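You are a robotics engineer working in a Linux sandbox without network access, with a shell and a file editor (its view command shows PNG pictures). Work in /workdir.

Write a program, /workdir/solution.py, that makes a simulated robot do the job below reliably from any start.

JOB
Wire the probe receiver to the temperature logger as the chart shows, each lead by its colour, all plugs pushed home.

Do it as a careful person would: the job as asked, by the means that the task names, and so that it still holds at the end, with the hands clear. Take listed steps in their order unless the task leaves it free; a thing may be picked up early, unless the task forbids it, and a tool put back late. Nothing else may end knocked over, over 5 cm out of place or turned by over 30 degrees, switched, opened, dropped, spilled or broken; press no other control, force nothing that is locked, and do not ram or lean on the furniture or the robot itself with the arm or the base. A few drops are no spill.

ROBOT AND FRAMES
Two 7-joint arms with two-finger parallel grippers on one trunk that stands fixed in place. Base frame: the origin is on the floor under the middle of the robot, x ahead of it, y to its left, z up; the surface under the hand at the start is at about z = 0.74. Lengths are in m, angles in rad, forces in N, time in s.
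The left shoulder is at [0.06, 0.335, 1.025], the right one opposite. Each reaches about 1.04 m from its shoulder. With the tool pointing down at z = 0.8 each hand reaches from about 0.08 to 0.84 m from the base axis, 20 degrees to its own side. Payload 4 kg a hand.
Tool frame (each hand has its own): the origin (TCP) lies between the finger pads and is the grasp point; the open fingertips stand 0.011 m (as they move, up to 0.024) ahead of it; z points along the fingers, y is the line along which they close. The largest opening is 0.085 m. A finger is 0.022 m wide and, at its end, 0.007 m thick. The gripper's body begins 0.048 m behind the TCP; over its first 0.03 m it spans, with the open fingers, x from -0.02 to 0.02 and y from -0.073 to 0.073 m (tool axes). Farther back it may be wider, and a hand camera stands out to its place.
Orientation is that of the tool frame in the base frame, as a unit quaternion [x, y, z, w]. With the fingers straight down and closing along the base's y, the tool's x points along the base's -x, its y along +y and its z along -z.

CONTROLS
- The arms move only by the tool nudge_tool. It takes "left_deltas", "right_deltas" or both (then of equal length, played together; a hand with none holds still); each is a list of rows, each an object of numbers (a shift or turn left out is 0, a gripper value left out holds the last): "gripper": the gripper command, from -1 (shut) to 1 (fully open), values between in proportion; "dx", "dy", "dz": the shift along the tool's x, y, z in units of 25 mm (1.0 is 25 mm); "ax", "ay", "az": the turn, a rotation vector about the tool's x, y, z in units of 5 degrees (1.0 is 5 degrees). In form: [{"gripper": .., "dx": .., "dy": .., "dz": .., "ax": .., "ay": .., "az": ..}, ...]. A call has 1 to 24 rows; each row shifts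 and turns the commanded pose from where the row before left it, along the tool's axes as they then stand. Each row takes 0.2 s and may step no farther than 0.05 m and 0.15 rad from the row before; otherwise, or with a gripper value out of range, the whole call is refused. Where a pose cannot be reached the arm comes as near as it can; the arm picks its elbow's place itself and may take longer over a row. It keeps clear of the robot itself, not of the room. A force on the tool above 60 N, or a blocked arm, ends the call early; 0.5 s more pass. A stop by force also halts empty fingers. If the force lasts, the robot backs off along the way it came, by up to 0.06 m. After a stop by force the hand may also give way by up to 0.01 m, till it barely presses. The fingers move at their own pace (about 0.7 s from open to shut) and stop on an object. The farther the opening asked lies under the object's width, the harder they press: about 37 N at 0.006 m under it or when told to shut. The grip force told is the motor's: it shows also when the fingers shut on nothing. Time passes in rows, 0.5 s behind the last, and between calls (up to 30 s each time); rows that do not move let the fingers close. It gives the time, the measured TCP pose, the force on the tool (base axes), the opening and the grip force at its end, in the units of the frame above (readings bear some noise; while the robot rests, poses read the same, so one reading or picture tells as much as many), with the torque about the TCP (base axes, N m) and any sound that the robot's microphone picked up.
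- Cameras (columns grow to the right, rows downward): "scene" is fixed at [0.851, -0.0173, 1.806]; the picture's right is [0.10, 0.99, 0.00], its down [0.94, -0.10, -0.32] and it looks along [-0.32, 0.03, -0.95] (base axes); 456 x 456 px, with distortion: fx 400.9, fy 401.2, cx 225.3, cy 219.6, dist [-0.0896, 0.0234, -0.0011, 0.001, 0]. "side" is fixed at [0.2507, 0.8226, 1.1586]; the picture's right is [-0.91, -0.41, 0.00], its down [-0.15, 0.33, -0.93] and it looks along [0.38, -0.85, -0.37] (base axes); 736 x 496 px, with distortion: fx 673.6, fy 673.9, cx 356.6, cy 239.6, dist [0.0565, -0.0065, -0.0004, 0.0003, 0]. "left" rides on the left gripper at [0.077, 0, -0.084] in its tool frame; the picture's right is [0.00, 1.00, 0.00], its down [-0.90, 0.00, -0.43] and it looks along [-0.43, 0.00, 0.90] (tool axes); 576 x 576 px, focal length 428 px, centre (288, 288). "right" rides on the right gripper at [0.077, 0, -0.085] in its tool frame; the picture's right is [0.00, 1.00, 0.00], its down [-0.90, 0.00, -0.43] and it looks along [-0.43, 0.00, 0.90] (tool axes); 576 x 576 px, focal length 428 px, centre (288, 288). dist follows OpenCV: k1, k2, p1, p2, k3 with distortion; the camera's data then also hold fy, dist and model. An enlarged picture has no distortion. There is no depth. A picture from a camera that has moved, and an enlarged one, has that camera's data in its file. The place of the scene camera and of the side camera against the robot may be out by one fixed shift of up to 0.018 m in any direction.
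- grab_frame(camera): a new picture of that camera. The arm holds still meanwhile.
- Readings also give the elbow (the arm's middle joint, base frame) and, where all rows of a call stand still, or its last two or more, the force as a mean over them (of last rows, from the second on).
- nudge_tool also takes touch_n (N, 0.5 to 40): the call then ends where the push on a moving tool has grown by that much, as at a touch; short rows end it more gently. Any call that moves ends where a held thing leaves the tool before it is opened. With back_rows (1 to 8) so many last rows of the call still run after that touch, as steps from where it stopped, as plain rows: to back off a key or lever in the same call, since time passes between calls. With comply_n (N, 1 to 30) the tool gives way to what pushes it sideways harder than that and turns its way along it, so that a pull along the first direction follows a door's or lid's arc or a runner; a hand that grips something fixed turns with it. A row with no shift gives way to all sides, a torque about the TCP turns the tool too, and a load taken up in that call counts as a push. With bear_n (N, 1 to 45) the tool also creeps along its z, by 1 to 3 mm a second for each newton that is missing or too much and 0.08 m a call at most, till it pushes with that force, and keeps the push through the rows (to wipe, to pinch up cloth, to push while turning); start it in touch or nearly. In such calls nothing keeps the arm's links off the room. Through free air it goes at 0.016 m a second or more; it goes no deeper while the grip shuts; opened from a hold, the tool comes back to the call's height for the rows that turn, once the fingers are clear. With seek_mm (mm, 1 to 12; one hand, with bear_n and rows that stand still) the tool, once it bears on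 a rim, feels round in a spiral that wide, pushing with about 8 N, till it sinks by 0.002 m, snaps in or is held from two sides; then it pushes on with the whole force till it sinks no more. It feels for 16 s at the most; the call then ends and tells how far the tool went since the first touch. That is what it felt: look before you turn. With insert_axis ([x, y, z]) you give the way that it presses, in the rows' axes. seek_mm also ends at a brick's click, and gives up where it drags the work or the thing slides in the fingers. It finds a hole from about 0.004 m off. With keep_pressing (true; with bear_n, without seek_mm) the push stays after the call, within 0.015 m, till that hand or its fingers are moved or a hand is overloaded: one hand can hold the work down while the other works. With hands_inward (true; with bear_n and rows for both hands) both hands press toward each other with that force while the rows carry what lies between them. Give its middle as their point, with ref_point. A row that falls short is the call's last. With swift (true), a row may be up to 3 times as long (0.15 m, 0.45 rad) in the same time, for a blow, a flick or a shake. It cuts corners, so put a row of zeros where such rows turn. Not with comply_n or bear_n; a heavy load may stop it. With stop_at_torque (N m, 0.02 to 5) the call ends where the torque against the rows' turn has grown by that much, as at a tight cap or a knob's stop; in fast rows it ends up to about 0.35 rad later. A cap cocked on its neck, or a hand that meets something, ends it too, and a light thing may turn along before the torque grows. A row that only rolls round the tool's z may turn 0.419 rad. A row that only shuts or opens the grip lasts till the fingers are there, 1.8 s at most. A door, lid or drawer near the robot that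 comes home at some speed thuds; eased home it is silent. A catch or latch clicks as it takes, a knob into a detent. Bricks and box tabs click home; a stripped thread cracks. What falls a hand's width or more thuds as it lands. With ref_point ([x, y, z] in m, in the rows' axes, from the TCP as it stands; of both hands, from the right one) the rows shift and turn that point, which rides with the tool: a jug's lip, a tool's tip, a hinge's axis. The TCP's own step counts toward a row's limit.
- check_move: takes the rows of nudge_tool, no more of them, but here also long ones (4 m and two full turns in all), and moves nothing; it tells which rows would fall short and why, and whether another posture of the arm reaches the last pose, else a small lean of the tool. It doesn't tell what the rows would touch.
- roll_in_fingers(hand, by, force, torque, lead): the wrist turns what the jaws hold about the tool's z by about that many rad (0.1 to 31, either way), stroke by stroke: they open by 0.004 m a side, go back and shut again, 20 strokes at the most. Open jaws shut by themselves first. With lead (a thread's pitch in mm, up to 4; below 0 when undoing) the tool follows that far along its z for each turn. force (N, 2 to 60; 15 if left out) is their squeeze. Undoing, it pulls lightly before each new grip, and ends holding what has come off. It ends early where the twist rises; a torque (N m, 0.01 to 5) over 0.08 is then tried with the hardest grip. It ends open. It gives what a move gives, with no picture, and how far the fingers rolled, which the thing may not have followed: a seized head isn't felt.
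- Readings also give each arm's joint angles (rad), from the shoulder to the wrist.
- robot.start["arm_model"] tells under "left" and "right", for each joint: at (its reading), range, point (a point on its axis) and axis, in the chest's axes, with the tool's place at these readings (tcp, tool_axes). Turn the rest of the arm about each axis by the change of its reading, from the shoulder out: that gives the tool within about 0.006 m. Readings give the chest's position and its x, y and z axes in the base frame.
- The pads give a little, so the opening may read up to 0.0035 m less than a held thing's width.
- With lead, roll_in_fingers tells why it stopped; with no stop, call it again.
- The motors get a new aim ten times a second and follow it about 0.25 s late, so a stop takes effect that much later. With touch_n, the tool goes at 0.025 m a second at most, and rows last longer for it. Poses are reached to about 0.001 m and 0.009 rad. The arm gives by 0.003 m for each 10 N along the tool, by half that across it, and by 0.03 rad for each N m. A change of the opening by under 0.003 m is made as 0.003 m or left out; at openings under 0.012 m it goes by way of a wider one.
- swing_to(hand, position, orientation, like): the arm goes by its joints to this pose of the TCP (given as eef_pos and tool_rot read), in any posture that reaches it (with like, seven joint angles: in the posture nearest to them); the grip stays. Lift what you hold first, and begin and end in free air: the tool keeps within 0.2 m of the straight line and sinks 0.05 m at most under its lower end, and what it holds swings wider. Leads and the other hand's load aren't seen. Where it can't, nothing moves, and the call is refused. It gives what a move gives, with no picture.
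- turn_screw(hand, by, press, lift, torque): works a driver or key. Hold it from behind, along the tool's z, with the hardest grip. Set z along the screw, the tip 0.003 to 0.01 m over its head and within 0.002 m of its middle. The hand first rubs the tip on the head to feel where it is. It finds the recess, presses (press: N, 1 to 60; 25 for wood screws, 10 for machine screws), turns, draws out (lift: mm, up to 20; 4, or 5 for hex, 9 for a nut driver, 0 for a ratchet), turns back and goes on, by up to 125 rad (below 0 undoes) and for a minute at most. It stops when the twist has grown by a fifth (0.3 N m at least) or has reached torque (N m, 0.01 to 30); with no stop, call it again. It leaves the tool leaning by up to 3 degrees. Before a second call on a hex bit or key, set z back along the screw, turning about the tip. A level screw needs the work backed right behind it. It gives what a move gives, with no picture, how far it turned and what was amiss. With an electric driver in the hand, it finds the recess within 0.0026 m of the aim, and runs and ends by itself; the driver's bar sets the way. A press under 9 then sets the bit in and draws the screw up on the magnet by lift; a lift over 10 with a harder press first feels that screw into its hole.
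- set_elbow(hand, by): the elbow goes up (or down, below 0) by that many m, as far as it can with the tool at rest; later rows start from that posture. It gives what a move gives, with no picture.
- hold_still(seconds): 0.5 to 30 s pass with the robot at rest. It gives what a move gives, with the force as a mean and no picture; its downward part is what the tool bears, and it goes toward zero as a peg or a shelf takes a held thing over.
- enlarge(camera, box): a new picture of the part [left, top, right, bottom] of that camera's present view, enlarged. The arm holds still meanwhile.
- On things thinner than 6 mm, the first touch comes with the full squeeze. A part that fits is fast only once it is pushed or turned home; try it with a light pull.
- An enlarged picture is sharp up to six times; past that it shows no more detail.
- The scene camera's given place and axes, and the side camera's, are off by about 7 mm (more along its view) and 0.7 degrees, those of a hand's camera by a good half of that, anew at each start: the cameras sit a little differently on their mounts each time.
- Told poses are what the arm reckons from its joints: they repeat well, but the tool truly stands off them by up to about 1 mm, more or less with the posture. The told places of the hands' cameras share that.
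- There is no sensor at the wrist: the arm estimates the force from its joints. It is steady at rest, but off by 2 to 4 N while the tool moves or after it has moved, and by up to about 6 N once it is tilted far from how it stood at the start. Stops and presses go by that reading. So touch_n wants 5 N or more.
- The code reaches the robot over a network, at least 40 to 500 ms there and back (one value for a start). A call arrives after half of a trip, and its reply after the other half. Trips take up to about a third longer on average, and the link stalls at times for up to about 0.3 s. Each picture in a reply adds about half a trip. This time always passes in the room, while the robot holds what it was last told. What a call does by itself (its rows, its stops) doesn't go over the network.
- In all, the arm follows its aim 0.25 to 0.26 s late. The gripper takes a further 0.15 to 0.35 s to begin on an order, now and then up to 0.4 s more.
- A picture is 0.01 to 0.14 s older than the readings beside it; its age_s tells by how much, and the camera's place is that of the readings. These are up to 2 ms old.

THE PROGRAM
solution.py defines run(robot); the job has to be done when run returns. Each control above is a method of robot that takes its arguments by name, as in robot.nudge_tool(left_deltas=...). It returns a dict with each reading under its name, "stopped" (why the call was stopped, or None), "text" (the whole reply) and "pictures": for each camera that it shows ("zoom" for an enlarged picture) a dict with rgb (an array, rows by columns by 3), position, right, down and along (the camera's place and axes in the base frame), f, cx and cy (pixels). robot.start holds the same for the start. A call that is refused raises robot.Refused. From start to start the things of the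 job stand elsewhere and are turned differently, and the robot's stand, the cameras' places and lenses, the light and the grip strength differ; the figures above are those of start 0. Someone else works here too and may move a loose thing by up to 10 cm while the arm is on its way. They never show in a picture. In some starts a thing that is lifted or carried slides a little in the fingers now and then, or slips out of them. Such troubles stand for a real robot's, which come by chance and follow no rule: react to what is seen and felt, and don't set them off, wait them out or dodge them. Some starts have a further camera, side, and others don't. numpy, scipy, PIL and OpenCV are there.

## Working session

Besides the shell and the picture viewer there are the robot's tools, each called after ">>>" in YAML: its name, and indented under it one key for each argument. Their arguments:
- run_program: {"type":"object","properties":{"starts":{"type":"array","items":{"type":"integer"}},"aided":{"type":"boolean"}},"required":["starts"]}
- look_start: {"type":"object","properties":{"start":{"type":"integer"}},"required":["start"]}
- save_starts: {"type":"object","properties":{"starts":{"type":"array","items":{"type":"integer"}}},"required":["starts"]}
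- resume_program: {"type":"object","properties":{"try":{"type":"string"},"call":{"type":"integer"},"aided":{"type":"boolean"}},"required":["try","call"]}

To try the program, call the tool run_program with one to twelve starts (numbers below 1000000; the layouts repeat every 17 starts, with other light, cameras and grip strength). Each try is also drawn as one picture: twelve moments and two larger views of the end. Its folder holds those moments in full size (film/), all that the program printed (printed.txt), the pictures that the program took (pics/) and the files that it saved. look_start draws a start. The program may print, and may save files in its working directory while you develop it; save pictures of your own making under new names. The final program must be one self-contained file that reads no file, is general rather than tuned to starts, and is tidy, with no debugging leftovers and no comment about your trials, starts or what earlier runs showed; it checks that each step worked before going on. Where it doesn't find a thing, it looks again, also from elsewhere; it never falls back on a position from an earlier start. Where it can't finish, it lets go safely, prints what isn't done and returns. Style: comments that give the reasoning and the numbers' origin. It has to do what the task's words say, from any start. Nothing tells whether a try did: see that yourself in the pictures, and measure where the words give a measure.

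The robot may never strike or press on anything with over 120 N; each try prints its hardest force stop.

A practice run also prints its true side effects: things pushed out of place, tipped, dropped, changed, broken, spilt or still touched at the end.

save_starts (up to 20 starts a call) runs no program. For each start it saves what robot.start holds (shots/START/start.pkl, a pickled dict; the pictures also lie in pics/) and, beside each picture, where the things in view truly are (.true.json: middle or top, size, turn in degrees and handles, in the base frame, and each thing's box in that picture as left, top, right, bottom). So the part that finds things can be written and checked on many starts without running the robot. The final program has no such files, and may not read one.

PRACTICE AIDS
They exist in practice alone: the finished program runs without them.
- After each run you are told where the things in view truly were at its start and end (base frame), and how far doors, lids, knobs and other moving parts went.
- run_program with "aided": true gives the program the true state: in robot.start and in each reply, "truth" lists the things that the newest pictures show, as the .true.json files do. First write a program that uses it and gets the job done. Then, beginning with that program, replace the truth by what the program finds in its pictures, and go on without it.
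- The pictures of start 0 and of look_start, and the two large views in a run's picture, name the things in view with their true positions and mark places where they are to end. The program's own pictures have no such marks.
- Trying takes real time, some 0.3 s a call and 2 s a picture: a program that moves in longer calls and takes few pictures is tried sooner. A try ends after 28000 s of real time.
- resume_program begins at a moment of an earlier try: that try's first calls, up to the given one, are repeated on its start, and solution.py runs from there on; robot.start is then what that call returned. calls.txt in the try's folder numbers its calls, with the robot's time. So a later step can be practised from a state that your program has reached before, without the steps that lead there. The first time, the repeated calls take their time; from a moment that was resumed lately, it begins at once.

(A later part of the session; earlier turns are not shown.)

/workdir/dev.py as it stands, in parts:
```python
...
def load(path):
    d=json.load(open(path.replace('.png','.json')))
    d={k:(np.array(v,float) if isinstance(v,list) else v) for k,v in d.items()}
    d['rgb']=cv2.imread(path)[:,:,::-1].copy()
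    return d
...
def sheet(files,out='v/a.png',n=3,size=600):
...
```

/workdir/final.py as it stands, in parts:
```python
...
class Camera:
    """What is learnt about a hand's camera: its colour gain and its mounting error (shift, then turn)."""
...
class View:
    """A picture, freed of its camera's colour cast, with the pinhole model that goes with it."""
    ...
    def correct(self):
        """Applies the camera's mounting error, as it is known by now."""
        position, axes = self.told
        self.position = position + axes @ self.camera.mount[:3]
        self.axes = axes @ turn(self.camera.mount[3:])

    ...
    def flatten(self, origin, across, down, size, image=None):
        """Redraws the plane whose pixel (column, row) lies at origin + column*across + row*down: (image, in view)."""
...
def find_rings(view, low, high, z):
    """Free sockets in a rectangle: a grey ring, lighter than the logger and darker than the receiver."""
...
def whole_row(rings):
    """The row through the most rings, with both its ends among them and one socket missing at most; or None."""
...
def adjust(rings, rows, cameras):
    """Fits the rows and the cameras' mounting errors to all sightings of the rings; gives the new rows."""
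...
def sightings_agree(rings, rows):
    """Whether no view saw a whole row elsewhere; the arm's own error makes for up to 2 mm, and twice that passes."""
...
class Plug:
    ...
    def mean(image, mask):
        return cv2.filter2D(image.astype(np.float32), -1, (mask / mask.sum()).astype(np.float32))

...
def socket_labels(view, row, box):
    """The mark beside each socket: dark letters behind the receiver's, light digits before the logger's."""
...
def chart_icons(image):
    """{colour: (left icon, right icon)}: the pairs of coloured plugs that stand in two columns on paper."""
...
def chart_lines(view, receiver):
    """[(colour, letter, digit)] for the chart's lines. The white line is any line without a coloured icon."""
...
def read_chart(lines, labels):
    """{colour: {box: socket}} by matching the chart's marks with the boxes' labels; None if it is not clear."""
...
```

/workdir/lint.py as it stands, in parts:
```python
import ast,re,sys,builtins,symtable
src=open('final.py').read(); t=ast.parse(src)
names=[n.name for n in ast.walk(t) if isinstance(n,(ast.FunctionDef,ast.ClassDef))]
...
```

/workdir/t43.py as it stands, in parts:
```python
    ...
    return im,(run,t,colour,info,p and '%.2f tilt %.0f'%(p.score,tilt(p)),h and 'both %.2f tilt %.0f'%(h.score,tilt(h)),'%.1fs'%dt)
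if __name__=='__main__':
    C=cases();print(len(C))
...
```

>>> run_program:
  starts: [919241,553776,810121,410623,509958,32839,731663,370550,273822,873618,220703,826433]

```text
start 919241: the program ran to its end; ended at 910 s after 496 calls; force stops 0; side effects: none; picture: runs/057_start919241/film.png
truly, at the start (base frame, m): red lead middle [0.619, -0.327, 0.742]; red plug middle [0.77, -0.341, 0.747], turned -95.0 degrees; red plug middle [0.468, -0.313, 0.747], turned -95.0 degrees; orange lead middle [0.575, 0.19, 0.742]; orange plug middle [0.726, 0.197, 0.747], turned -87.0 degrees; orange plug middle [0.423, 0.183, 0.747], turned -88.0 degrees; purple lead middle [0.725, 0.249, 0.743]; purple plug middle [0.87, 0.206, 0.747], turned -108.0 degrees; purple plug middle [0.576, 0.287, 0.747], turned -102.0 degrees; blue lead middle [0.629, -0.275, 0.742]; blue plug middle [0.778, -0.301, 0.747], turned -100.0 degrees; blue plug middle [0.48, -0.248, 0.747], turned -100.0 degrees; white lead middle [0.585, 0.363, 0.742]; white plug middle [0.728, 0.413, 0.747], turned -71.0 degrees; white plug middle [0.442, 0.312, 0.747], turned -71.0 degrees; yellow lead middle [0.619, 0.237, 0.743]
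truly, at the end (base frame, m): red lead middle [0.637, 0.036, 0.861]; red plug middle [0.553, 0.016, 0.793], turned 96.0 degrees; red plug middle [0.66, 0.064, 0.793], turned 180.0 degrees; orange lead middle [0.591, -0.005, 0.84]; orange plug middle [0.66, 0.026, 0.793], turned -1.0 degrees; orange plug middle [0.549, 0.054, 0.793], turned -174.0 degrees; purple lead middle [0.61, -0.033, 0.845]; purple plug middle [0.564, -0.098, 0.793], turned -175.0 degrees; purple plug middle [0.66, -0.012, 0.793], turned 88.0 degrees; blue lead middle [0.626, -0.05, 0.862]; blue plug middle [0.557, -0.022, 0.793], turned 94.0 degrees; blue plug middle [0.66, -0.05, 0.793], turned 90.0 degrees; white lead middle [0.596, -0.125, 0.829]; white plug middle [0.66, -0.088, 0.793], turned -1.0 degrees; white plug middle [0.561, -0.06, 0.793], turned -174.0 degrees; yellow lead middle [0.592, -0.178, 0.863]
All leads are wired as the chart shows.

start 553776: the program ran to its end; ended at 987 s after 537 calls; force stops 0; side effects: none; picture: runs/057_start553776/film.png
truly, at the start (base frame, m): red lead middle [0.549, -0.399, 0.742]; red plug middle [0.69, -0.345, 0.747], turned -69.0 degrees; red plug middle [0.407, -0.454, 0.747], turned -69.0 degrees; orange lead middle [0.552, 0.213, 0.743]; orange plug middle [0.703, 0.211, 0.747], turned -92.0 degrees; orange plug middle [0.401, 0.214, 0.747], turned -91.0 degrees; purple lead middle [0.733, 0.251, 0.749]; purple plug middle [0.884, 0.247, 0.747], turned -92.0 degrees; purple plug middle [0.581, 0.257, 0.747], turned -92.0 degrees; blue lead middle [0.538, -0.236, 0.743]; blue plug middle [0.686, -0.271, 0.747], turned -105.0 degrees; blue plug middle [0.39, -0.202, 0.747], turned -103.0 degrees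; white lead middle [0.75, 0.363, 0.742]; white plug middle [0.897, 0.328, 0.747], turned -103.0 degrees; white plug middle [0.602, 0.397, 0.747], turned -103.0 degrees; yellow lead middle [0.662, 0.254, 0.743]
truly, at the end (base frame, m): red lead middle [0.615, 0.036, 0.871]; red plug middle [0.557, 0.044, 0.793], turned 91.0 degrees; red plug middle [0.66, 0.06, 0.793], turned 88.0 degrees; orange lead middle [0.591, 0.046, 0.866]; orange plug middle [0.659, 0.022, 0.793], turned -1.0 degrees; orange plug middle [0.556, 0.082, 0.793], turned -179.0 degrees; purple lead middle [0.589, -0.068, 0.868]; purple plug middle [0.658, -0.016, 0.793], turned -2.0 degrees; purple plug middle [0.56, -0.07, 0.793], turned -178.0 degrees; blue lead middle [0.625, -0.056, 0.852]; blue plug middle [0.657, -0.054, 0.793], turned -4.0 degrees; blue plug middle [0.558, 0.006, 0.793], turned -92.0 degrees; white lead middle [0.573, -0.075, 0.863]; white plug middle [0.657, -0.092, 0.793], turned -4.0 degrees; white plug middle [0.559, -0.032, 0.793], turned 180.0 degrees; yellow lead middle [0.627, -0.106, 0.855]
All leads are wired as the chart shows.

start 810121: the program ran to its end; ended at 993 s after 518 calls; force stops 0; side effects: none; picture: runs/057_start810121/film.png
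truly, at the start (base frame, m): red lead middle [0.721, -0.292, 0.743]; red plug middle [0.872, -0.288, 0.747], turned -90.0 degrees; red plug middle [0.57, -0.296, 0.747], turned -89.0 degrees; orange lead middle [0.633, 0.155, 0.743]; orange plug middle [0.78, 0.173, 0.747], turned -78.0 degrees; orange plug middle [0.484, 0.112, 0.747], turned -78.0 degrees; purple lead middle [0.778, 0.349, 0.742]; purple plug middle [0.926, 0.392, 0.747], turned -77.0 degrees; purple plug middle [0.631, 0.323, 0.747], turned -77.0 degrees; blue lead middle [0.596, -0.2, 0.742]; blue plug middle [0.746, -0.223, 0.747], turned -99.0 degrees; blue plug middle [0.446, -0.176, 0.747], turned -99.0 degrees; white lead middle [0.654, 0.377, 0.742]; white plug middle [0.805, 0.389, 0.747], turned -86.0 degrees; white plug middle [0.503, 0.365, 0.747], turned -86.0 degrees; yellow lead middle [0.591, 0.3, 0.742]
truly, at the end (base frame, m): red lead middle [0.702, 0.07, 0.859]; red plug middle [0.618, 0.048, 0.793], turned 92.0 degrees; red plug middle [0.712, 0.102, 0.793], turned 179.0 degrees; orange lead middle [0.657, 0.114, 0.825]; orange plug middle [0.616, 0.086, 0.793], turned -87.0 degrees; orange plug middle [0.711, 0.064, 0.793], turned -1.0 degrees; purple lead middle [0.666, -0.056, 0.861]; purple plug middle [0.71, 0.026, 0.793], turned -2.0 degrees; purple plug middle [0.621, -0.066, 0.793], turned -89.0 degrees; blue lead middle [0.657, -0.042, 0.834]; blue plug middle [0.619, 0.01, 0.793], turned 85.0 degrees; blue plug middle [0.71, -0.012, 0.793], turned -3.0 degrees; white lead middle [0.63, -0.058, 0.862]; white plug middle [0.709, -0.05, 0.793], turned -3.0 degrees; white plug middle [0.62, -0.028, 0.793], turned 179.0 degrees; yellow lead middle [0.648, -0.15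, 0.863]
All leads are wired as the chart shows.

start 410623: the program ran to its end; ended at 936 s after 527 calls; force stops 0; side effects: none; picture: runs/057_start410623/film.png
truly, at the start (base frame, m): red lead middle [0.557, -0.414, 0.742]; red plug middle [0.701, -0.458, 0.747], turned -107.0 degrees; red plug middle [0.412, -0.368, 0.747], turned -107.0 degrees; orange lead middle [0.589, 0.178, 0.743]; orange plug middle [0.737, 0.21, 0.748], turned -78.0 degrees; orange plug middle [0.441, 0.146, 0.747], turned -78.0 degrees; purple lead middle [0.566, 0.327, 0.742]; purple plug middle [0.715, 0.29, 0.747], turned -103.0 degrees; purple plug middle [0.415, 0.359, 0.747], turned -98.0 degrees; blue lead middle [0.575, -0.227, 0.742]; blue plug middle [0.717, -0.279, 0.747], turned -110.0 degrees; blue plug middle [0.433, -0.174, 0.747], turned -110.0 degrees; white lead middle [0.561, 0.326, 0.744]; white plug middle [0.699, 0.36, 0.747], turned -82.0 degrees; white plug middle [0.421, 0.279, 0.747], turned -74.0 degrees; yellow lead middle [0.715, 0.239, 0.743]
truly, at the end (base frame, m): red lead middle [0.665, 0.059, 0.857]; red plug middle [0.578, 0.051, 0.793], turned 90.0 degrees; red plug middle [0.687, 0.082, 0.793], turned -179.0 degrees; orange lead middle [0.653, 0.078, 0.84]; orange plug middle [0.578, 0.089, 0.793], turned 179.0 degrees; orange plug middle [0.688, 0.044, 0.793], turned -1.0 degrees; purple lead middle [0.64, -0.014, 0.858]; purple plug middle [0.578, -0.063, 0.793], turned 179.0 degrees; purple plug middle [0.688, 0.006, 0.793], turned 89.0 degrees; blue lead middle [0.647, -0.022, 0.864]; blue plug middle [0.578, 0.013, 0.793], turned 88.0 degrees; blue plug middle [0.689, -0.032, 0.793], turned 90.0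 degrees; white lead middle [0.612, -0.093, 0.833]; white plug middle [0.689, -0.07, 0.793], turned -1.0 degrees; white plug middle [0.578, -0.025, 0.793], turned -179.0 degrees; yellow lead middle [0.613, -0.152, 0.866]
All leads are wired as the chart shows.

start 509958: the program ran to its end; ended at 1151 s after 549 calls; force stops 0; side effects: none; picture: runs/057_start509958/film.png
truly, at the start (base frame, m): red lead middle [0.588, -0.148, 0.742]; red plug middle [0.739, -0.152, 0.747], turned -92.0 degrees; red plug middle [0.436, -0.143, 0.747], turned -92.0 degrees; orange lead middle [0.622, 0.229, 0.742]; orange plug middle [0.77, 0.221, 0.747], turned -89.0 degrees; orange plug middle [0.467, 0.217, 0.747], turned -89.0 degrees; purple lead middle [0.615, 0.392, 0.742]; purple plug middle [0.763, 0.409, 0.747], turned -78.0 degrees; purple plug middle [0.466, 0.348, 0.747], turned -78.0 degrees; blue lead middle [0.75, -0.188, 0.743]; blue plug middle [0.899, -0.204, 0.747], turned -105.0 degrees; blue plug middle [0.607, -0.124, 0.747], turned -105.0 degrees; white lead middle [0.786, 0.471, 0.742]; white plug middle [0.936, 0.493, 0.747], turned -81.0 degrees; white plug middle [0.636, 0.449, 0.747], turned -82.0 degrees; yellow lead middle [0.743, 0.335, 0.742]
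truly, at the end (base frame, m): red lead middle [0.693, 0.123, 0.851]; red plug middle [0.703, 0.151, 0.793], turned 5.0 degrees; red plug middle [0.618, 0.137, 0.793], turned -90.0 degrees; orange lead middle [0.671, 0.151, 0.833]; orange plug middle [0.618, 0.175, 0.793], turned 179.0 degrees; orange plug middle [0.706, 0.113, 0.793], turned 4.0 degrees; purple lead middle [0.643, 0.02, 0.861]; purple plug middle [0.709, 0.076, 0.793], turned 4.0 degrees; purple plug middle [0.618, 0.023, 0.793], turned 180.0 degrees; blue lead middle [0.664, 0.029, 0.82]; blue plug middle [0.712, 0.038, 0.793], turned -89.0 degrees; blue plug middle [0.618, 0.099, 0.793], turned -94.0 degrees; white lead middle [0.632, 0.017, 0.862]; white plug middle [0.715, 0.0, 0.793], turned 0.0 degrees; white plug middle [0.618, 0.061, 0.793], turned 176.0 degrees; yellow lead middle [0.642, -0.072, 0.866]
All leads are wired as the chart shows.

start 32839: the program ran to its end; ended at 982 s after 491 calls; force stops 0; side effects: none; picture: runs/057_start32839/film.png
truly, at the start (base frame, m): red lead middle [0.54, -0.317, 0.742]; red plug middle [0.689, -0.289, 0.747], turned -79.0 degrees; red plug middle [0.391, -0.346, 0.747], turned -79.0 degrees; orange lead middle [0.55, 0.147, 0.742]; orange plug middle [0.7, 0.126, 0.747], turned -98.0 degrees; orange plug middle [0.4, 0.167, 0.747], turned -98.0 degrees; purple lead middle [0.548, 0.274, 0.742]; purple plug middle [0.696, 0.244, 0.747], turned -101.0 degrees; purple plug middle [0.399, 0.303, 0.747], turned -101.0 degrees; blue lead middle [0.599, -0.364, 0.742]; blue plug middle [0.747, -0.334, 0.747], turned -78.0 degrees; blue plug middle [0.451, -0.395, 0.747], turned -78.0 degrees; white lead middle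 [0.626, 0.345, 0.742]; white plug middle [0.777, 0.339, 0.747], turned -92.0 degrees; white plug middle [0.474, 0.35, 0.747], turned -92.0 degrees; yellow lead middle [0.705, 0.178, 0.742]
truly, at the end (base frame, m): red lead middle [0.632, 0.006, 0.874]; red plug middle [0.574, -0.008, 0.793], turned 89.0 degrees; red plug middle [0.665, 0.025, 0.793], turned -177.0 degrees; orange lead middle [0.613, -0.02, 0.861]; orange plug middle [0.667, -0.013, 0.793], turned 2.0 degrees; orange plug middle [0.574, 0.03, 0.793], turned 178.0 degrees; purple lead middle [0.602, -0.113, 0.866]; purple plug middle [0.668, -0.051, 0.793], turned 2.0 degrees; purple plug middle [0.572, -0.122, 0.793], turned 180.0 degrees; blue lead middle [0.638, -0.097, 0.849]; blue plug middle [0.573, -0.046, 0.793], turned 86.0 degrees; blue plug middle [0.67, -0.089, 0.793], turned 92.0 degrees; white lead middle [0.592, -0.115, 0.869]; white plug middle [0.672, -0.127, 0.793], turned 0.0 degrees; white plug middle [0.573, -0.084, 0.793], turned 177.0 degrees; yellow lead middle [0.626, -0.161, 0.851]
All leads are wired as the chart shows.

start 731663: the program ran to its end; ended at 216 s after 125 calls; force stops 0; side effects: none; picture: runs/057_start731663/film.png
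truly, at the start (base frame, m): red lead middle [0.619, -0.327, 0.742]; red plug middle [0.77, -0.341, 0.747], turned -95.0 degrees; red plug middle [0.468, -0.314, 0.747], turned -95.0 degrees; orange lead middle [0.575, 0.19, 0.742]; orange plug middle [0.726, 0.196, 0.747], turned -88.0 degrees; orange plug middle [0.423, 0.183, 0.747], turned -88.0 degrees; purple lead middle [0.725, 0.249, 0.743]; purple plug middle [0.87, 0.205, 0.747], turned -108.0 degrees; purple plug middle [0.576, 0.286, 0.747], turned -102.0 degrees; blue lead middle [0.629, -0.275, 0.742]; blue plug middle [0.778, -0.302, 0.747], turned -100.0 degrees; blue plug middle [0.479, -0.248, 0.747], turned -100.0 degrees; white lead middle [0.585, 0.363, 0.742]; white plug middle [0.728, 0.413, 0.747], turned -71.0 degrees; white plug middle [0.443, 0.312, 0.747], turned -71.0 degrees; yellow lead middle [0.619, 0.237, 0.743]
truly, at the end (base frame, m): red lead middle [0.619, -0.327, 0.742]; red plug middle [0.77, -0.341, 0.747], turned -95.0 degrees; red plug middle [0.468, -0.314, 0.747], turned -95.0 degrees; orange lead middle [0.575, 0.19, 0.742]; orange plug middle [0.726, 0.196, 0.747], turned -88.0 degrees; orange plug middle [0.423, 0.183, 0.747], turned -88.0 degrees; purple lead middle [0.725, 0.249, 0.743]; purple plug middle [0.87, 0.205, 0.747], turned -108.0 degrees; purple plug middle [0.576, 0.286, 0.747], turned -102.0 degrees; blue lead middle [0.629, -0.275, 0.742]; blue plug middle [0.778, -0.302, 0.747], turned -100.0 degrees; blue plug middle [0.479, -0.248, 0.747], turned -100.0 degrees; white lead middle [0.585, 0.363, 0.742]; white plug middle [0.728, 0.413, 0.747], turned -71.0 degrees; white plug middle [0.443, 0.312, 0.747], turned -71.0 degrees; yellow lead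 middle [0.619, 0.237, 0.743]
Not done: no lead is wired, as the sockets or the chart could not be made out.

start 370550: the program ran to its end; ended at 1017 s after 536 calls; force stops 0; side effects: none; picture: runs/057_start370550/film.png
truly, at the start (base frame, m): red lead middle [0.549, -0.399, 0.742]; red plug middle [0.69, -0.344, 0.747], turned -69.0 degrees; red plug middle [0.408, -0.454, 0.747], turned -69.0 degrees; orange lead middle [0.552, 0.213, 0.743]; orange plug middle [0.703, 0.211, 0.747], turned -92.0 degrees; orange plug middle [0.401, 0.214, 0.747], turned -91.0 degrees; purple lead middle [0.733, 0.252, 0.749]; purple plug middle [0.884, 0.247, 0.747], turned -92.0 degrees; purple plug middle [0.581, 0.258, 0.747], turned -92.0 degrees; blue lead middle [0.538, -0.236, 0.743]; blue plug middle [0.686, -0.271, 0.747], turned -105.0 degrees; blue plug middle [0.39, -0.202, 0.747], turned -103.0 degrees; white lead middle [0.75, 0.363, 0.742]; white plug middle [0.897, 0.328, 0.747], turned -103.0 degrees; white plug middle [0.602, 0.397, 0.747], turned -103.0 degrees; yellow lead middle [0.662, 0.254, 0.743]
truly, at the end (base frame, m): red lead middle [0.627, 0.03, 0.864]; red plug middle [0.557, 0.045, 0.793], turned 91.0 degrees; red plug middle [0.66, 0.06, 0.793], turned 88.0 degrees; orange lead middle [0.579, 0.057, 0.861]; orange plug middle [0.659, 0.023, 0.793], turned -3.0 degrees; orange plug middle [0.555, 0.083, 0.793], turned -179.0 degrees; purple lead middle [0.589, -0.07, 0.866]; purple plug middle [0.658, -0.015, 0.793], turned -3.0 degrees; purple plug middle [0.56, -0.07, 0.793], turned -178.0 degrees; blue lead middle [0.627, -0.059, 0.845]; blue plug middle [0.657, -0.053, 0.793], turned -4.0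 degrees; blue plug middle [0.558, 0.006, 0.793], turned -92.0 degrees; white lead middle [0.573, -0.074, 0.863]; white plug middle [0.657, -0.091, 0.793], turned -5.0 degrees; white plug middle [0.559, -0.031, 0.793], turned 179.0 degrees; yellow lead middle [0.633, -0.106, 0.852]
All leads are wired as the chart shows.

start 273822: the program ran to its end; ended at 1077 s after 523 calls; force stops 0; side effects: none; picture: runs/057_start273822/film.png
truly, at the start (base frame, m): red lead middle [0.721, -0.292, 0.743]; red plug middle [0.871, -0.289, 0.747], turned -90.0 degrees; red plug middle [0.57, -0.297, 0.747], turned -89.0 degrees; orange lead middle [0.633, 0.155, 0.743]; orange plug middle [0.781, 0.173, 0.747], turned -78.0 degrees; orange plug middle [0.484, 0.112, 0.747], turned -78.0 degrees; purple lead middle [0.779, 0.349, 0.742]; purple plug middle [0.926, 0.391, 0.747], turned -77.0 degrees; purple plug middle [0.631, 0.323, 0.747], turned -77.0 degrees; blue lead middle [0.596, -0.2, 0.742]; blue plug middle [0.745, -0.224, 0.747], turned -99.0 degrees; blue plug middle [0.446, -0.177, 0.747], turned -99.0 degrees; white lead middle [0.655, 0.377, 0.742]; white plug middle [0.805, 0.388, 0.747], turned -86.0 degrees; white plug middle [0.503, 0.365, 0.747], turned -86.0 degrees; yellow lead middle [0.591, 0.3, 0.742]
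truly, at the end (base frame, m): red lead middle [0.7, 0.069, 0.858]; red plug middle [0.615, 0.048, 0.793], turned 90.0 degrees; red plug middle [0.712, 0.102, 0.793], turned 179.0 degrees; orange lead middle [0.666, 0.125, 0.834]; orange plug middle [0.615, 0.086, 0.793], turned -89.0 degrees; orange plug middle [0.711, 0.064, 0.793], turned -2.0 degrees; purple lead middle [0.661, -0.055, 0.862]; purple plug middle [0.71, 0.026, 0.793], turned -2.0 degrees; purple plug middle [0.613, -0.066, 0.793], turned -91.0 degrees; blue lead middle [0.659, -0.038, 0.849]; blue plug middle [0.614, 0.01, 0.793], turned 86.0 degrees; blue plug middle [0.71, -0.012, 0.793], turned -3.0 degrees; white lead middle [0.629, -0.064, 0.859]; white plug middle [0.709, -0.05, 0.793], turned -2.0 degrees; white plug middle [0.614, -0.028, 0.793], turned 176.0 degrees; yellow lead middle [0.641, -0.148, 0.863]
All leads are wired as the chart shows.

start 873618: the program ran to its end; ended at 1021 s after 515 calls; force stops 0; side effects: none; picture: runs/057_start873618/film.png
truly, at the start (base frame, m): red lead middle [0.557, -0.414, 0.742]; red plug middle [0.701, -0.458, 0.747], turned -107.0 degrees; red plug middle [0.412, -0.368, 0.747], turned -107.0 degrees; orange lead middle [0.589, 0.178, 0.743]; orange plug middle [0.737, 0.21, 0.748], turned -78.0 degrees; orange plug middle [0.441, 0.146, 0.747], turned -78.0 degrees; purple lead middle [0.566, 0.327, 0.742]; purple plug middle [0.715, 0.29, 0.747], turned -103.0 degrees; purple plug middle [0.415, 0.359, 0.747], turned -98.0 degrees; blue lead middle [0.575, -0.227, 0.742]; blue plug middle [0.717, -0.279, 0.747], turned -110.0 degrees; blue plug middle [0.433, -0.174, 0.747], turned -110.0 degrees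; white lead middle [0.561, 0.326, 0.744]; white plug middle [0.699, 0.36, 0.747], turned -82.0 degrees; white plug middle [0.421, 0.279, 0.747], turned -74.0 degrees; yellow lead middle [0.715, 0.239, 0.743]
truly, at the end (base frame, m): red lead middle [0.665, 0.059, 0.857]; red plug middle [0.578, 0.051, 0.793], turned 90.0 degrees; red plug middle [0.688, 0.082, 0.793], turned -179.0 degrees; orange lead middle [0.655, 0.078, 0.841]; orange plug middle [0.578, 0.089, 0.793], turned 179.0 degrees; orange plug middle [0.688, 0.044, 0.793], turned 0.0 degrees; purple lead middle [0.64, -0.014, 0.858]; purple plug middle [0.578, -0.063, 0.793], turned 179.0 degrees; purple plug middle [0.688, 0.006, 0.793], turned 90.0 degrees; blue lead middle [0.647, -0.024, 0.863]; blue plug middle [0.578, 0.013, 0.793], turned 88.0 degrees; blue plug middle [0.689, -0.032, 0.793], turned 90.0 degrees; white lead middle [0.612, -0.092, 0.832]; white plug middle [0.689, -0.07, 0.793], turned -2.0 degrees; white plug middle [0.578, -0.025, 0.793], turned -179.0 degrees; yellow lead middle [0.612, -0.151, 0.866]
All leads are wired as the chart shows.

start 220703: the program ran to its end; ended at 1078 s after 584 calls; force stops 0; side effects: none; picture: runs/057_start220703/film.png
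truly, at the start (base frame, m): red lead middle [0.588, -0.148, 0.742]; red plug middle [0.739, -0.152, 0.747], turned -92.0 degrees; red plug middle [0.436, -0.143, 0.747], turned -92.0 degrees; orange lead middle [0.622, 0.229, 0.742]; orange plug middle [0.77, 0.221, 0.747], turned -89.0 degrees; orange plug middle [0.467, 0.217, 0.747], turned -89.0 degrees; purple lead middle [0.615, 0.392, 0.742]; purple plug middle [0.763, 0.409, 0.747], turned -78.0 degrees; purple plug middle [0.466, 0.348, 0.747], turned -78.0 degrees; blue lead middle [0.75, -0.188, 0.743]; blue plug middle [0.899, -0.204, 0.747], turned -105.0 degrees; blue plug middle [0.607, -0.124, 0.747], turned -105.0 degrees; white lead middle [0.786, 0.471, 0.742]; white plug middle [0.936, 0.493, 0.747], turned -81.0 degrees; white plug middle [0.636, 0.449, 0.747], turned -82.0 degrees; yellow lead middle [0.743, 0.335, 0.742]
truly, at the end (base frame, m): red lead middle [0.691, 0.123, 0.852]; red plug middle [0.703, 0.151, 0.793], turned 5.0 degrees; red plug middle [0.616, 0.136, 0.793], turned -91.0 degrees; orange lead middle [0.68, 0.152, 0.844]; orange plug middle [0.616, 0.174, 0.793], turned 179.0 degrees; orange plug middle [0.706, 0.113, 0.793], turned 4.0 degrees; purple lead middle [0.643, 0.019, 0.86]; purple plug middle [0.709, 0.076, 0.793], turned 4.0 degrees; purple plug middle [0.616, 0.021, 0.793], turned 179.0 degrees; blue lead middle [0.663, 0.028, 0.82]; blue plug middle [0.712, 0.038, 0.793], turned -89.0 degrees; blue plug middle [0.616, 0.097, 0.793], turned -97.0 degrees; white lead middle [0.632, 0.014, 0.862]; white plug middle [0.715, 0.0, 0.793], turned 0.0 degrees; white plug middle [0.616, 0.059, 0.793], turned 177.0 degrees; yellow lead middle [0.642, -0.071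, 0.867]
All leads are wired as the chart shows.

start 826433: the program ran to its end; ended at 909 s after 507 calls; force stops 0; side effects: none; picture: runs/057_start826433/film.png
truly, at the start (base frame, m): red lead middle [0.54, -0.317, 0.742]; red plug middle [0.689, -0.288, 0.747], turned -79.0 degrees; red plug middle [0.391, -0.346, 0.747], turned -79.0 degrees; orange lead middle [0.55, 0.147, 0.742]; orange plug middle [0.7, 0.126, 0.747], turned -98.0 degrees; orange plug middle [0.4, 0.168, 0.747], turned -98.0 degrees; purple lead middle [0.548, 0.274, 0.742]; purple plug middle [0.696, 0.244, 0.747], turned -101.0 degrees; purple plug middle [0.399, 0.304, 0.747], turned -101.0 degrees; blue lead middle [0.599, -0.364, 0.742]; blue plug middle [0.747, -0.333, 0.747], turned -78.0 degrees; blue plug middle [0.451, -0.395, 0.747], turned -78.0 degrees; white lead middle [0.626, 0.345, 0.742]; white plug middle [0.777, 0.34, 0.747], turned -92.0 degrees; white plug middle [0.474, 0.35, 0.747], turned -92.0 degrees; yellow lead middle [0.705, 0.178, 0.742]
truly, at the end (base frame, m): red lead middle [0.652, 0.002, 0.864]; red plug middle [0.573, -0.008, 0.793], turned 90.0 degrees; red plug middle [0.665, 0.025, 0.793], turned -178.0 degrees; orange lead middle [0.603, -0.04, 0.838]; orange plug middle [0.667, -0.013, 0.793], turned 2.0 degrees; orange plug middle [0.574, 0.03, 0.793], turned 179.0 degrees; purple lead middle [0.601, -0.112, 0.864]; purple plug middle [0.668, -0.05, 0.793], turned 2.0 degrees; purple plug middle [0.572, -0.122, 0.793], turned -180.0 degrees; blue lead middle [0.638, -0.09, 0.851]; blue plug middle [0.573, -0.046, 0.793], turned 87.0 degrees; blue plug middle [0.67, -0.088, 0.793], turned 92.0 degrees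; white lead middle [0.652, -0.099, 0.833]; white plug middle [0.573, -0.084, 0.793], turned 176.0 degrees; white plug middle [0.672, -0.126, 0.793], turned 0.0 degrees; yellow lead middle [0.632, -0.162, 0.857]
All leads are wired as the chart shows.
```

```bash
cd /workdir && ls runs/057_start731663/pics | grep png | head -70 | tr '\n' ' '; echo; cat dev.py; cat rebuild.py
```

```text
000_left.png 000_right.png 000_scene.png 000_side.png 003_left.png 006_right.png 008_left.png 011_left.png 013_left.png 017_right.png 020_right.png 022_right.png 025_right.png 027_right.png 029_right.png 035_left.png 037_right.png 039_left.png 042_left.png 044_left.png 048_right.png 051_right.png 053_right.png 056_right.png 058_right.png 060_right.png 066_left.png 068_right.png 070_left.png 073_left.png 075_left.png 079_right.png 082_right.png 084_right.png 087_right.png 089_right.png 091_right.png 096_left.png 098_right.png 101_left.png 103_left.png 105_left.png 109_right.png 111_right.png 114_right.png 116_right.png 118_right.png 120_right.png 125_left.png 127_right.png 130_left.png 132_left.png 134_left.png 138_right.png 140_right.png 143_right.png 145_right.png 147_right.png 149_right.png 
import json,cv2,numpy as np,pickle,glob
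def load(path):
    d=json.load(open(path.replace('.png','.json')))
    d={k:(np.array(v,float) if isinstance(v,list) else v) for k,v in d.items()}
    d['rgb']=cv2.imread(path)[:,:,::-1].copy()
    return d
def ray(p,u,v):
    d=p['right']*(u-p['cx'])/p['f']+p['down']*(v-p['cy'])/p['f']+p['along']
    return d/np.linalg.norm(d)
def tri(obs):
    A=np.zeros((3,3));b=np.zeros(3)
    for p,u,v in obs:
        d=ray(p,u,v);M=np.eye(3)-np.outer(d,d);A+=M;b+=M@p['position']
    return np.linalg.solve(A,b)
def onz(p,u,v,z):
    d=ray(p,u,v);return p['position']+d*(z-p['position'][2])/d[2]
def sheet(files,out='v/a.png',n=3,size=600):
    ims=[]
    for f in files:
        im=cv2.imread(f) if isinstance(f,str) else f
        h,w=im.shape[:2];s=size/max(h,w)
        im=cv2.resize(im,None,fx=s,fy=s,interpolation=cv2.INTER_AREA if s<1 else cv2.INTER_CUBIC)
        c=np.zeros((size,size,3),np.uint8);c[:im.shape[0],:im.shape[1]]=im[:size,:size]
        if isinstance(f,str): cv2.putText(c,f.split('/')[-1][:-4],(5,18),0,0.55,(0,255,255),1,cv2.LINE_AA)
        ims.append(c)
    while len(ims)%n: ims.append(ims[0]*0)
    cv2.imwrite(out,np.vstack([np.hstack(ims[i:i+n]) for i in range(0,len(ims),n)]))
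def srcs(*names):
    import os
    return ''.join(open('src/'+f).read() for f in sorted(os.listdir('src')) if f[0] in names)
def overlay(view,plug,outline,half=0.04,size=400):
    c=view.project(plug.centre);r=half*view.K[0,0]/np.linalg.norm(plug.centre-view.position);s=size/2/r
    M=np.array([[s,0,size/2-s*c[0]],[0,s,size/2-s*c[1]]])
    im=cv2.warpAffine(np.ascontiguousarray(view.rgb[:,:,::-1]),M,(size,size),flags=cv2.INTER_CUBIC).clip(0,255)
    im=(255*(im/255)**0.7).astype(np.uint8)
    P,N,part=outline(plug.axes.T@(view.position-plug.centre))
    for p,k in zip(view.project(plug.centre+P@plug.axes.T),part):
        q=M@np.r_[p,1];cv2.circle(im,tuple((q*16).astype(int)),20,dict(side=(0,255,0),end=(255,255,0),tip=(0,0,255),boot=(0,255,255),pin=(255,0,255))[k],-1,cv2.LINE_AA,4)
    cv2.putText(im,'%.2f'%plug.score,(4,16),0,0.5,(0,255,255),1,cv2.LINE_AA)
    return im
def cams(run,Camera):
    import re
    t=open(f'runs/{run}/trace.txt').read();m=eval(re.search(r'MOUNT (.*)',t).group(1));C={}
    for h,x in zip(('left','right'),m):
        C[h]=Camera(load(f'runs/{run}/pics/000_{h}.png'));C[h].mount=np.array(x)
    return C
def pics(run,t0,t1,filt=None):
    import os
    calls=[l.split() for l in open(f'runs/{run}/calls.txt')]
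    times=[float(c[1]) for c in calls if c[3] in('grab_frame','enlarge')]
    fs=[f for f in sorted(glob.glob(f'runs/{run}/pics/*.png'),key=lambda f:int(os.path.basename(f).split('_')[0])) if not os.path.basename(f).startswith('000')]
    fs=fs[len(fs)-len(times):]
    return [f for f,t in zip(fs,times) if t0<=t<=t1 and (not filt or any(k in f for k in filt))]
# rebuilds the survey of a run from its saved pictures
import glob,os,pickle,numpy as np
from dev import *
G={}
def boot():
    exec(srcs(*'abdelmn').replace('file=open("trace.txt", "a")','file=open("/dev/null","w")'),G)
    return G
def files(run):
    return [f for f in sorted(glob.glob(f'runs/{run}/pics/*.png'),key=lambda f:int(os.path.basename(f).split('_')[0])) if not os.path.basename(f).startswith('000')]
def survey(run):
    g=G;C={h:g['Camera'](load(f'runs/{run}/pics/000_{h}.png')) for h in('left','right')}
    fs=[f for f in files(run) if not f.endswith(('scene.png','side.png'))][:9]
    V=[g['View'](load(f),C[f[:-4].split('_')[-1]]) for f in fs]
    z=0.781;rings=[r for v in V for r in g['find_rings'](v,(0.42,-0.35),(0.85,0.35),z)]
    rows={b:g['whole_row']([r for r in rings if r.box==b and r.view is V[0]]) for b in('receiver','logger')}
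    rows=g['adjust'](rings,rows,list(C.values()))
    for v in V: v.correct()
    tops=[V[i] for i in(0,1,3,4)]
    lines=[l for v in V[6:8] for l in g['chart_lines'](v,rows['receiver'])]
    wiring=g['read_chart'](lines,{b:[g['socket_labels'](v,rows[b],b) for v in tops] for b in rows})
    prints={b:np.median([g['top_print'](v,rows[b],b) for v in tops],0) for b in rows}
    return g['Bench'](rows,prints,wiring),C
```

```bash
cd /workdir && python - <<'E'
from dev import *
P='runs/057_start731663/pics/'
sheet([P+n+'.png' for n in '003_left 006_right 008_left 011_left 017_right 022_right 025_right 027_right 029_right'.split()],'v/a.png',3,500)
E
```

```text
(no output)
```

View /workdir/v/a.png

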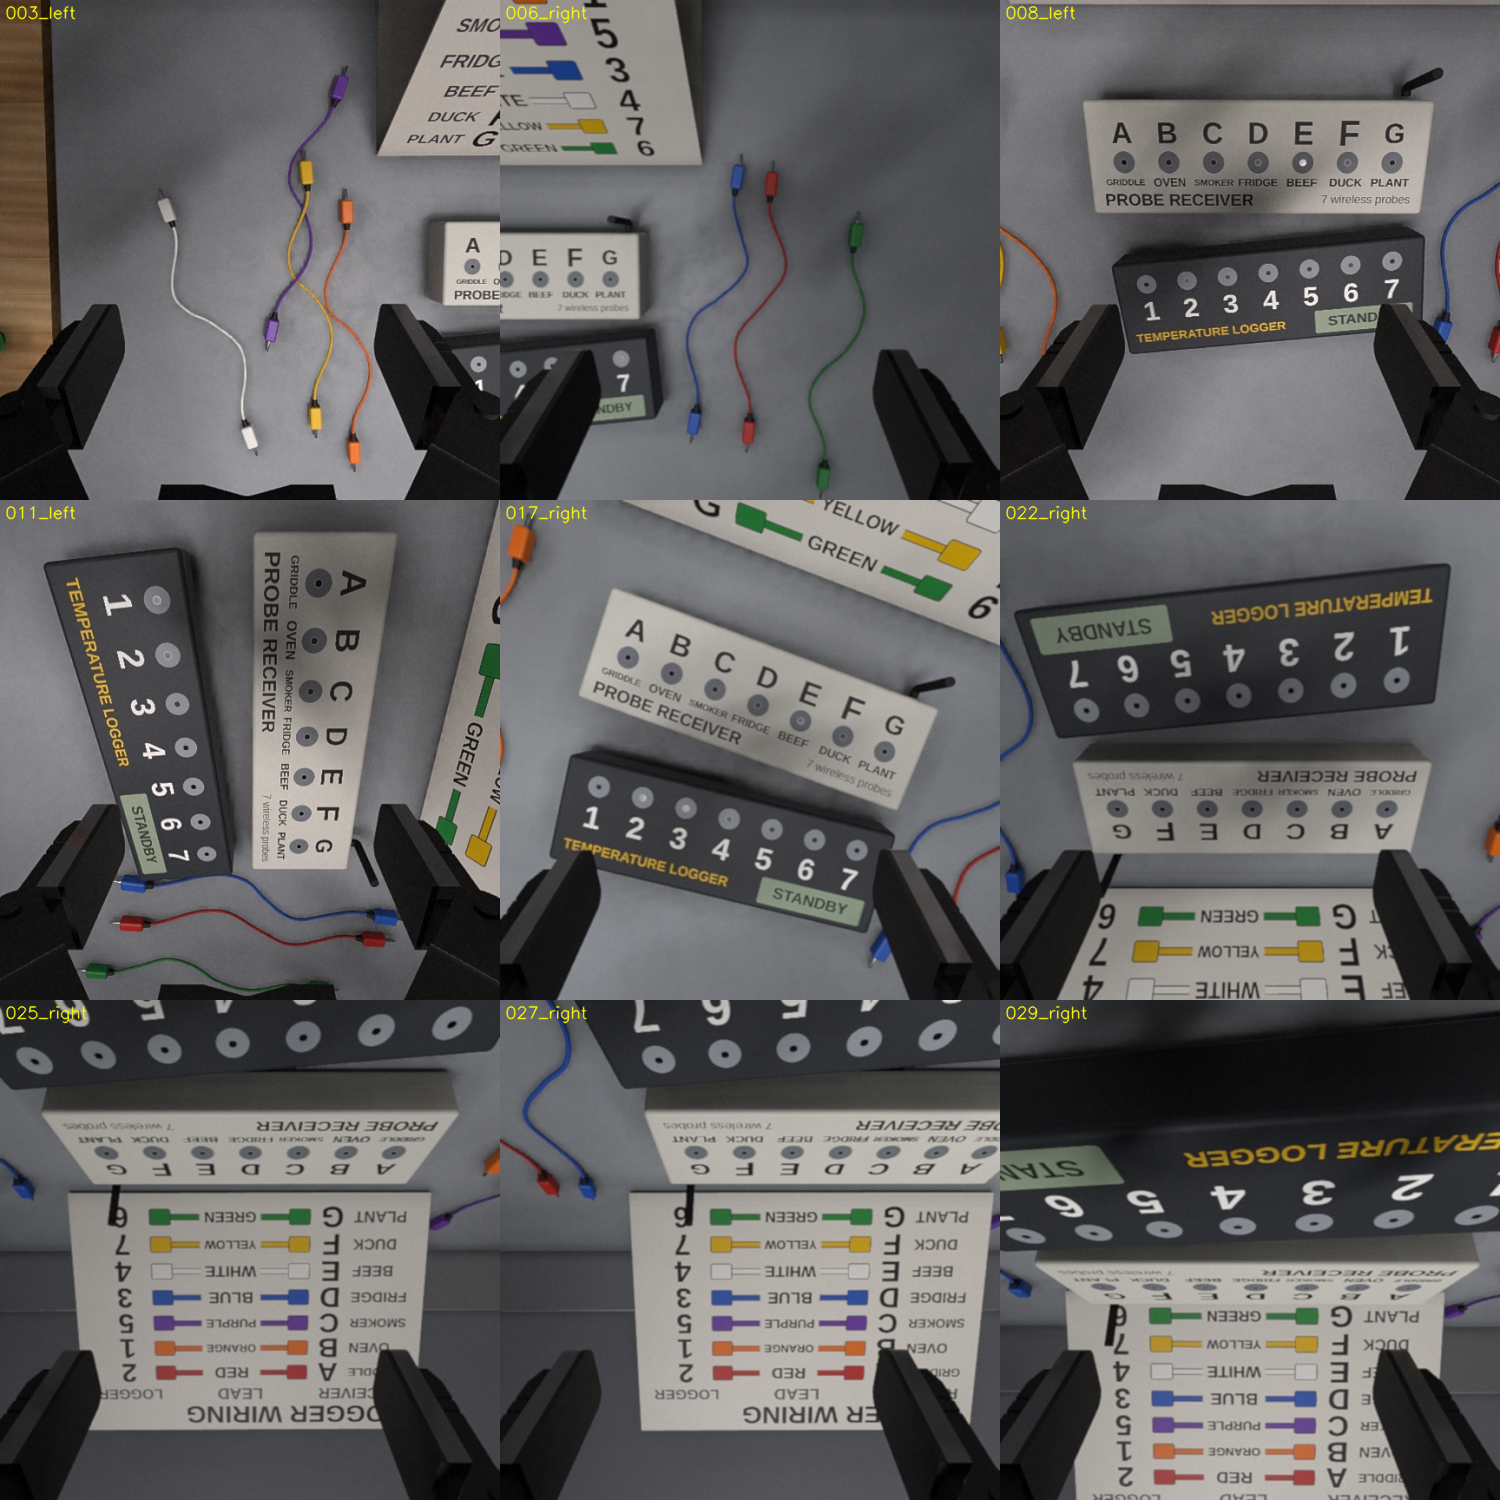

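```bash
cd /workdir && cat > t50.py <<'E'
import sys,glob,os,numpy as np,cv2
from dev import *
import importlib.util
def module(path='final.py'):
    spec=importlib.util.spec_from_file_location('m',path);m=importlib.util.module_from_spec(spec);spec.loader.exec_module(m);return m
def files(run):
    return [f for f in sorted(glob.glob(f'runs/{run}/pics/*.png'),key=lambda f:int(os.path.basename(f).split('_')[0])) if not os.path.basename(f).startswith('000') and not f.endswith(('scene.png','side.png'))]
def replay(m,fs):
    C={h:m.Camera(load(f)) for h,f in zip(('left','right'),fs)}
    V=[m.View(load(f),C[f[:-4].split('_')[-1]]) for f in fs[2:11]]
    z=0.781;rings=[r for v in V for r in m.find_rings(v,(0.42,-0.35),(0.85,0.35),z)]
    rows={b:m.whole_row([r for r in rings if r.box==b and r.view is V[0]]) for b in('receiver','logger')}
    rows=m.adjust(rings,rows,list(C.values()))
    ok=m.sightings_agree(rings,rows)
    for v in V: v.correct()
    tops=[V[i] for i in(0,1,3,4)]
    return C,V,rings,rows,ok,tops
if __name__=='__main__':
    m=module();fs=files(sys.argv[1]);ims=[]
    for k in range(len(fs)//11):
        C,V,rings,rows,ok,tops=replay(m,fs[11*k:11*k+11])
        ls=[m.chart_lines(v,rows['receiver']) for v in V[6:8]]
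        lines=sum(ls,[])
        wiring=m.read_chart(lines,{b:[m.socket_labels(v,rows[b],b) for v in tops] for b in rows})
        print(k,ok,[len(l) for l in ls],wiring,[c.gain.round(2) for c in C.values()])
        for v in V[6:8]:
            rise=np.array([np.sin(np.pi/6),0,np.cos(np.pi/6)]);r=rows['receiver']
            corner=np.array([r.centre[0]+0.15,r.centre[1]+0.35,m.TABLE_Z])+0.4*rise
            image=v.flatten(corner,np.array([0,-0.001,0]),-0.001*rise,(700,460))[0]
            ic=m.chart_icons(image);print('   ',sorted(ic))
            ims.append(image.clip(0,255).astype(np.uint8)[:,:,::-1].copy())
            if k==0:
                for c,p in ic.items():
                    px=image[int(p[0][1])-3:int(p[0][1])+4,int(p[0][0])-3:int(p[0][0])+4].reshape(-1,3).mean(0)
                    print('      ',c,p.round().tolist(),cv2.cvtColor(px[None,None].astype(np.float32),cv2.COLOR_RGB2HSV).ravel().round(2))
    cv2.imwrite('v/b.png',np.vstack([np.hstack(ims[0:2]),np.hstack(ims[2:4])]))
E
python t50.py 057_start731663
```

```text
0 False [7, 7] {'blue': {'receiver': 3, 'logger': 2}, 'green': {'receiver': 6, 'logger': 5}, 'orange': {'receiver': 1, 'logger': 0}, 'purple': {'receiver': 2, 'logger': 4}, 'red': {'receiver': 0, 'logger': 1}, 'white': {'receiver': 4, 'logger': 3}, 'yellow': {'receiver': 5, 'logger': 6}} [array([0.95, 0.96, 0.94]), array([1.18, 1.17, 1.12])]
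    ['blue', 'green', 'orange', 'purple', 'red', 'yellow']
       red [[290.0, 173.0], [462.0, 173.0]] [  2.54   0.65 167.9 ]
       orange [[290.0, 207.0], [462.0, 207.0]] [ 21.07   0.75 202.87]
       yellow [[290.0, 342.0], [461.0, 343.0]] [ 44.36   0.83 193.37]
       green [[289.0, 376.0], [461.0, 377.0]] [128.98   0.6  116.42]
       blue [[290.0, 274.0], [462.0, 275.0]] [221.73   0.66 151.63]
       purple [[290.0, 240.0], [462.0, 241.0]] [271.23   0.53 139.25]
    ['blue', 'green', 'orange', 'purple', 'red', 'yellow']
       red [[286.0, 173.0], [458.0, 173.0]] [  2.62   0.69 184.91]
       orange [[286.0, 206.0], [458.0, 207.0]] [ 21.9    0.77 224.08]
       yellow [[286.0, 342.0], [457.0, 343.0]] [ 44.89   0.84 216.25]
       green [[285.0, 376.0], [457.0, 377.0]] [128.53   0.6  131.66]
       blue [[286.0, 274.0], [458.0, 275.0]] [221.11   0.67 169.53]
       purple [[286.0, 240.0], [458.0, 241.0]] [271.05   0.54 152.81]
1 False [7, 7] {'blue': {'receiver': 3, 'logger': 2}, 'green': {'receiver': 6, 'logger': 5}, 'orange': {'receiver': 1, 'logger': 0}, 'purple': {'receiver': 2, 'logger': 4}, 'red': {'receiver': 0, 'logger': 1}, 'white': {'receiver': 4, 'logger': 3}, 'yellow': {'receiver': 5, 'logger': 6}} [array([0.9 , 0.92, 0.89]), array([1.18, 1.17, 1.12])]
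    ['blue', 'green', 'orange', 'purple', 'red', 'yellow']
    ['blue', 'green', 'orange', 'purple', 'red', 'yellow']
2 False [7, 7] {'blue': {'receiver': 3, 'logger': 2}, 'green': {'receiver': 6, 'logger': 5}, 'orange': {'receiver': 1, 'logger': 0}, 'purple': {'receiver': 2, 'logger': 4}, 'red': {'receiver': 0, 'logger': 1}, 'white': {'receiver': 4, 'logger': 3}, 'yellow': {'receiver': 5, 'logger': 6}} [array([0.91, 0.92, 0.89]), array([1.12, 1.12, 1.07])]
    ['blue', 'green', 'orange', 'purple', 'red', 'yellow']
    ['blue', 'green', 'orange', 'purple', 'red', 'yellow']
3 False [7, 7] {'blue': {'receiver': 3, 'logger': 2}, 'green': {'receiver': 6, 'logger': 5}, 'orange': {'receiver': 1, 'logger': 0}, 'purple': {'receiver': 2, 'logger': 4}, 'red': {'receiver': 0, 'logger': 1}, 'white': {'receiver': 4, 'logger': 3}, 'yellow': {'receiver': 5, 'logger': 6}} [array([1.  , 1.02, 0.99]), array([1.24, 1.22, 1.17])]
    ['blue', 'green', 'orange', 'purple', 'red', 'yellow']
    ['blue', 'green', 'orange', 'purple', 'red', 'yellow']
4 False [7, 7] {'blue': {'receiver': 3, 'logger': 2}, 'green': {'receiver': 6, 'logger': 5}, 'orange': {'receiver': 1, 'logger': 0}, 'purple': {'receiver': 2, 'logger': 4}, 'red': {'receiver': 0, 'logger': 1}, 'white': {'receiver': 4, 'logger': 3}, 'yellow': {'receiver': 5, 'logger': 6}} [array([1.04, 1.06, 1.03]), array([1.2 , 1.2 , 1.13])]
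    ['blue', 'green', 'orange', 'purple', 'red', 'yellow']
    ['blue', 'green', 'orange', 'purple', 'red', 'yellow']
```

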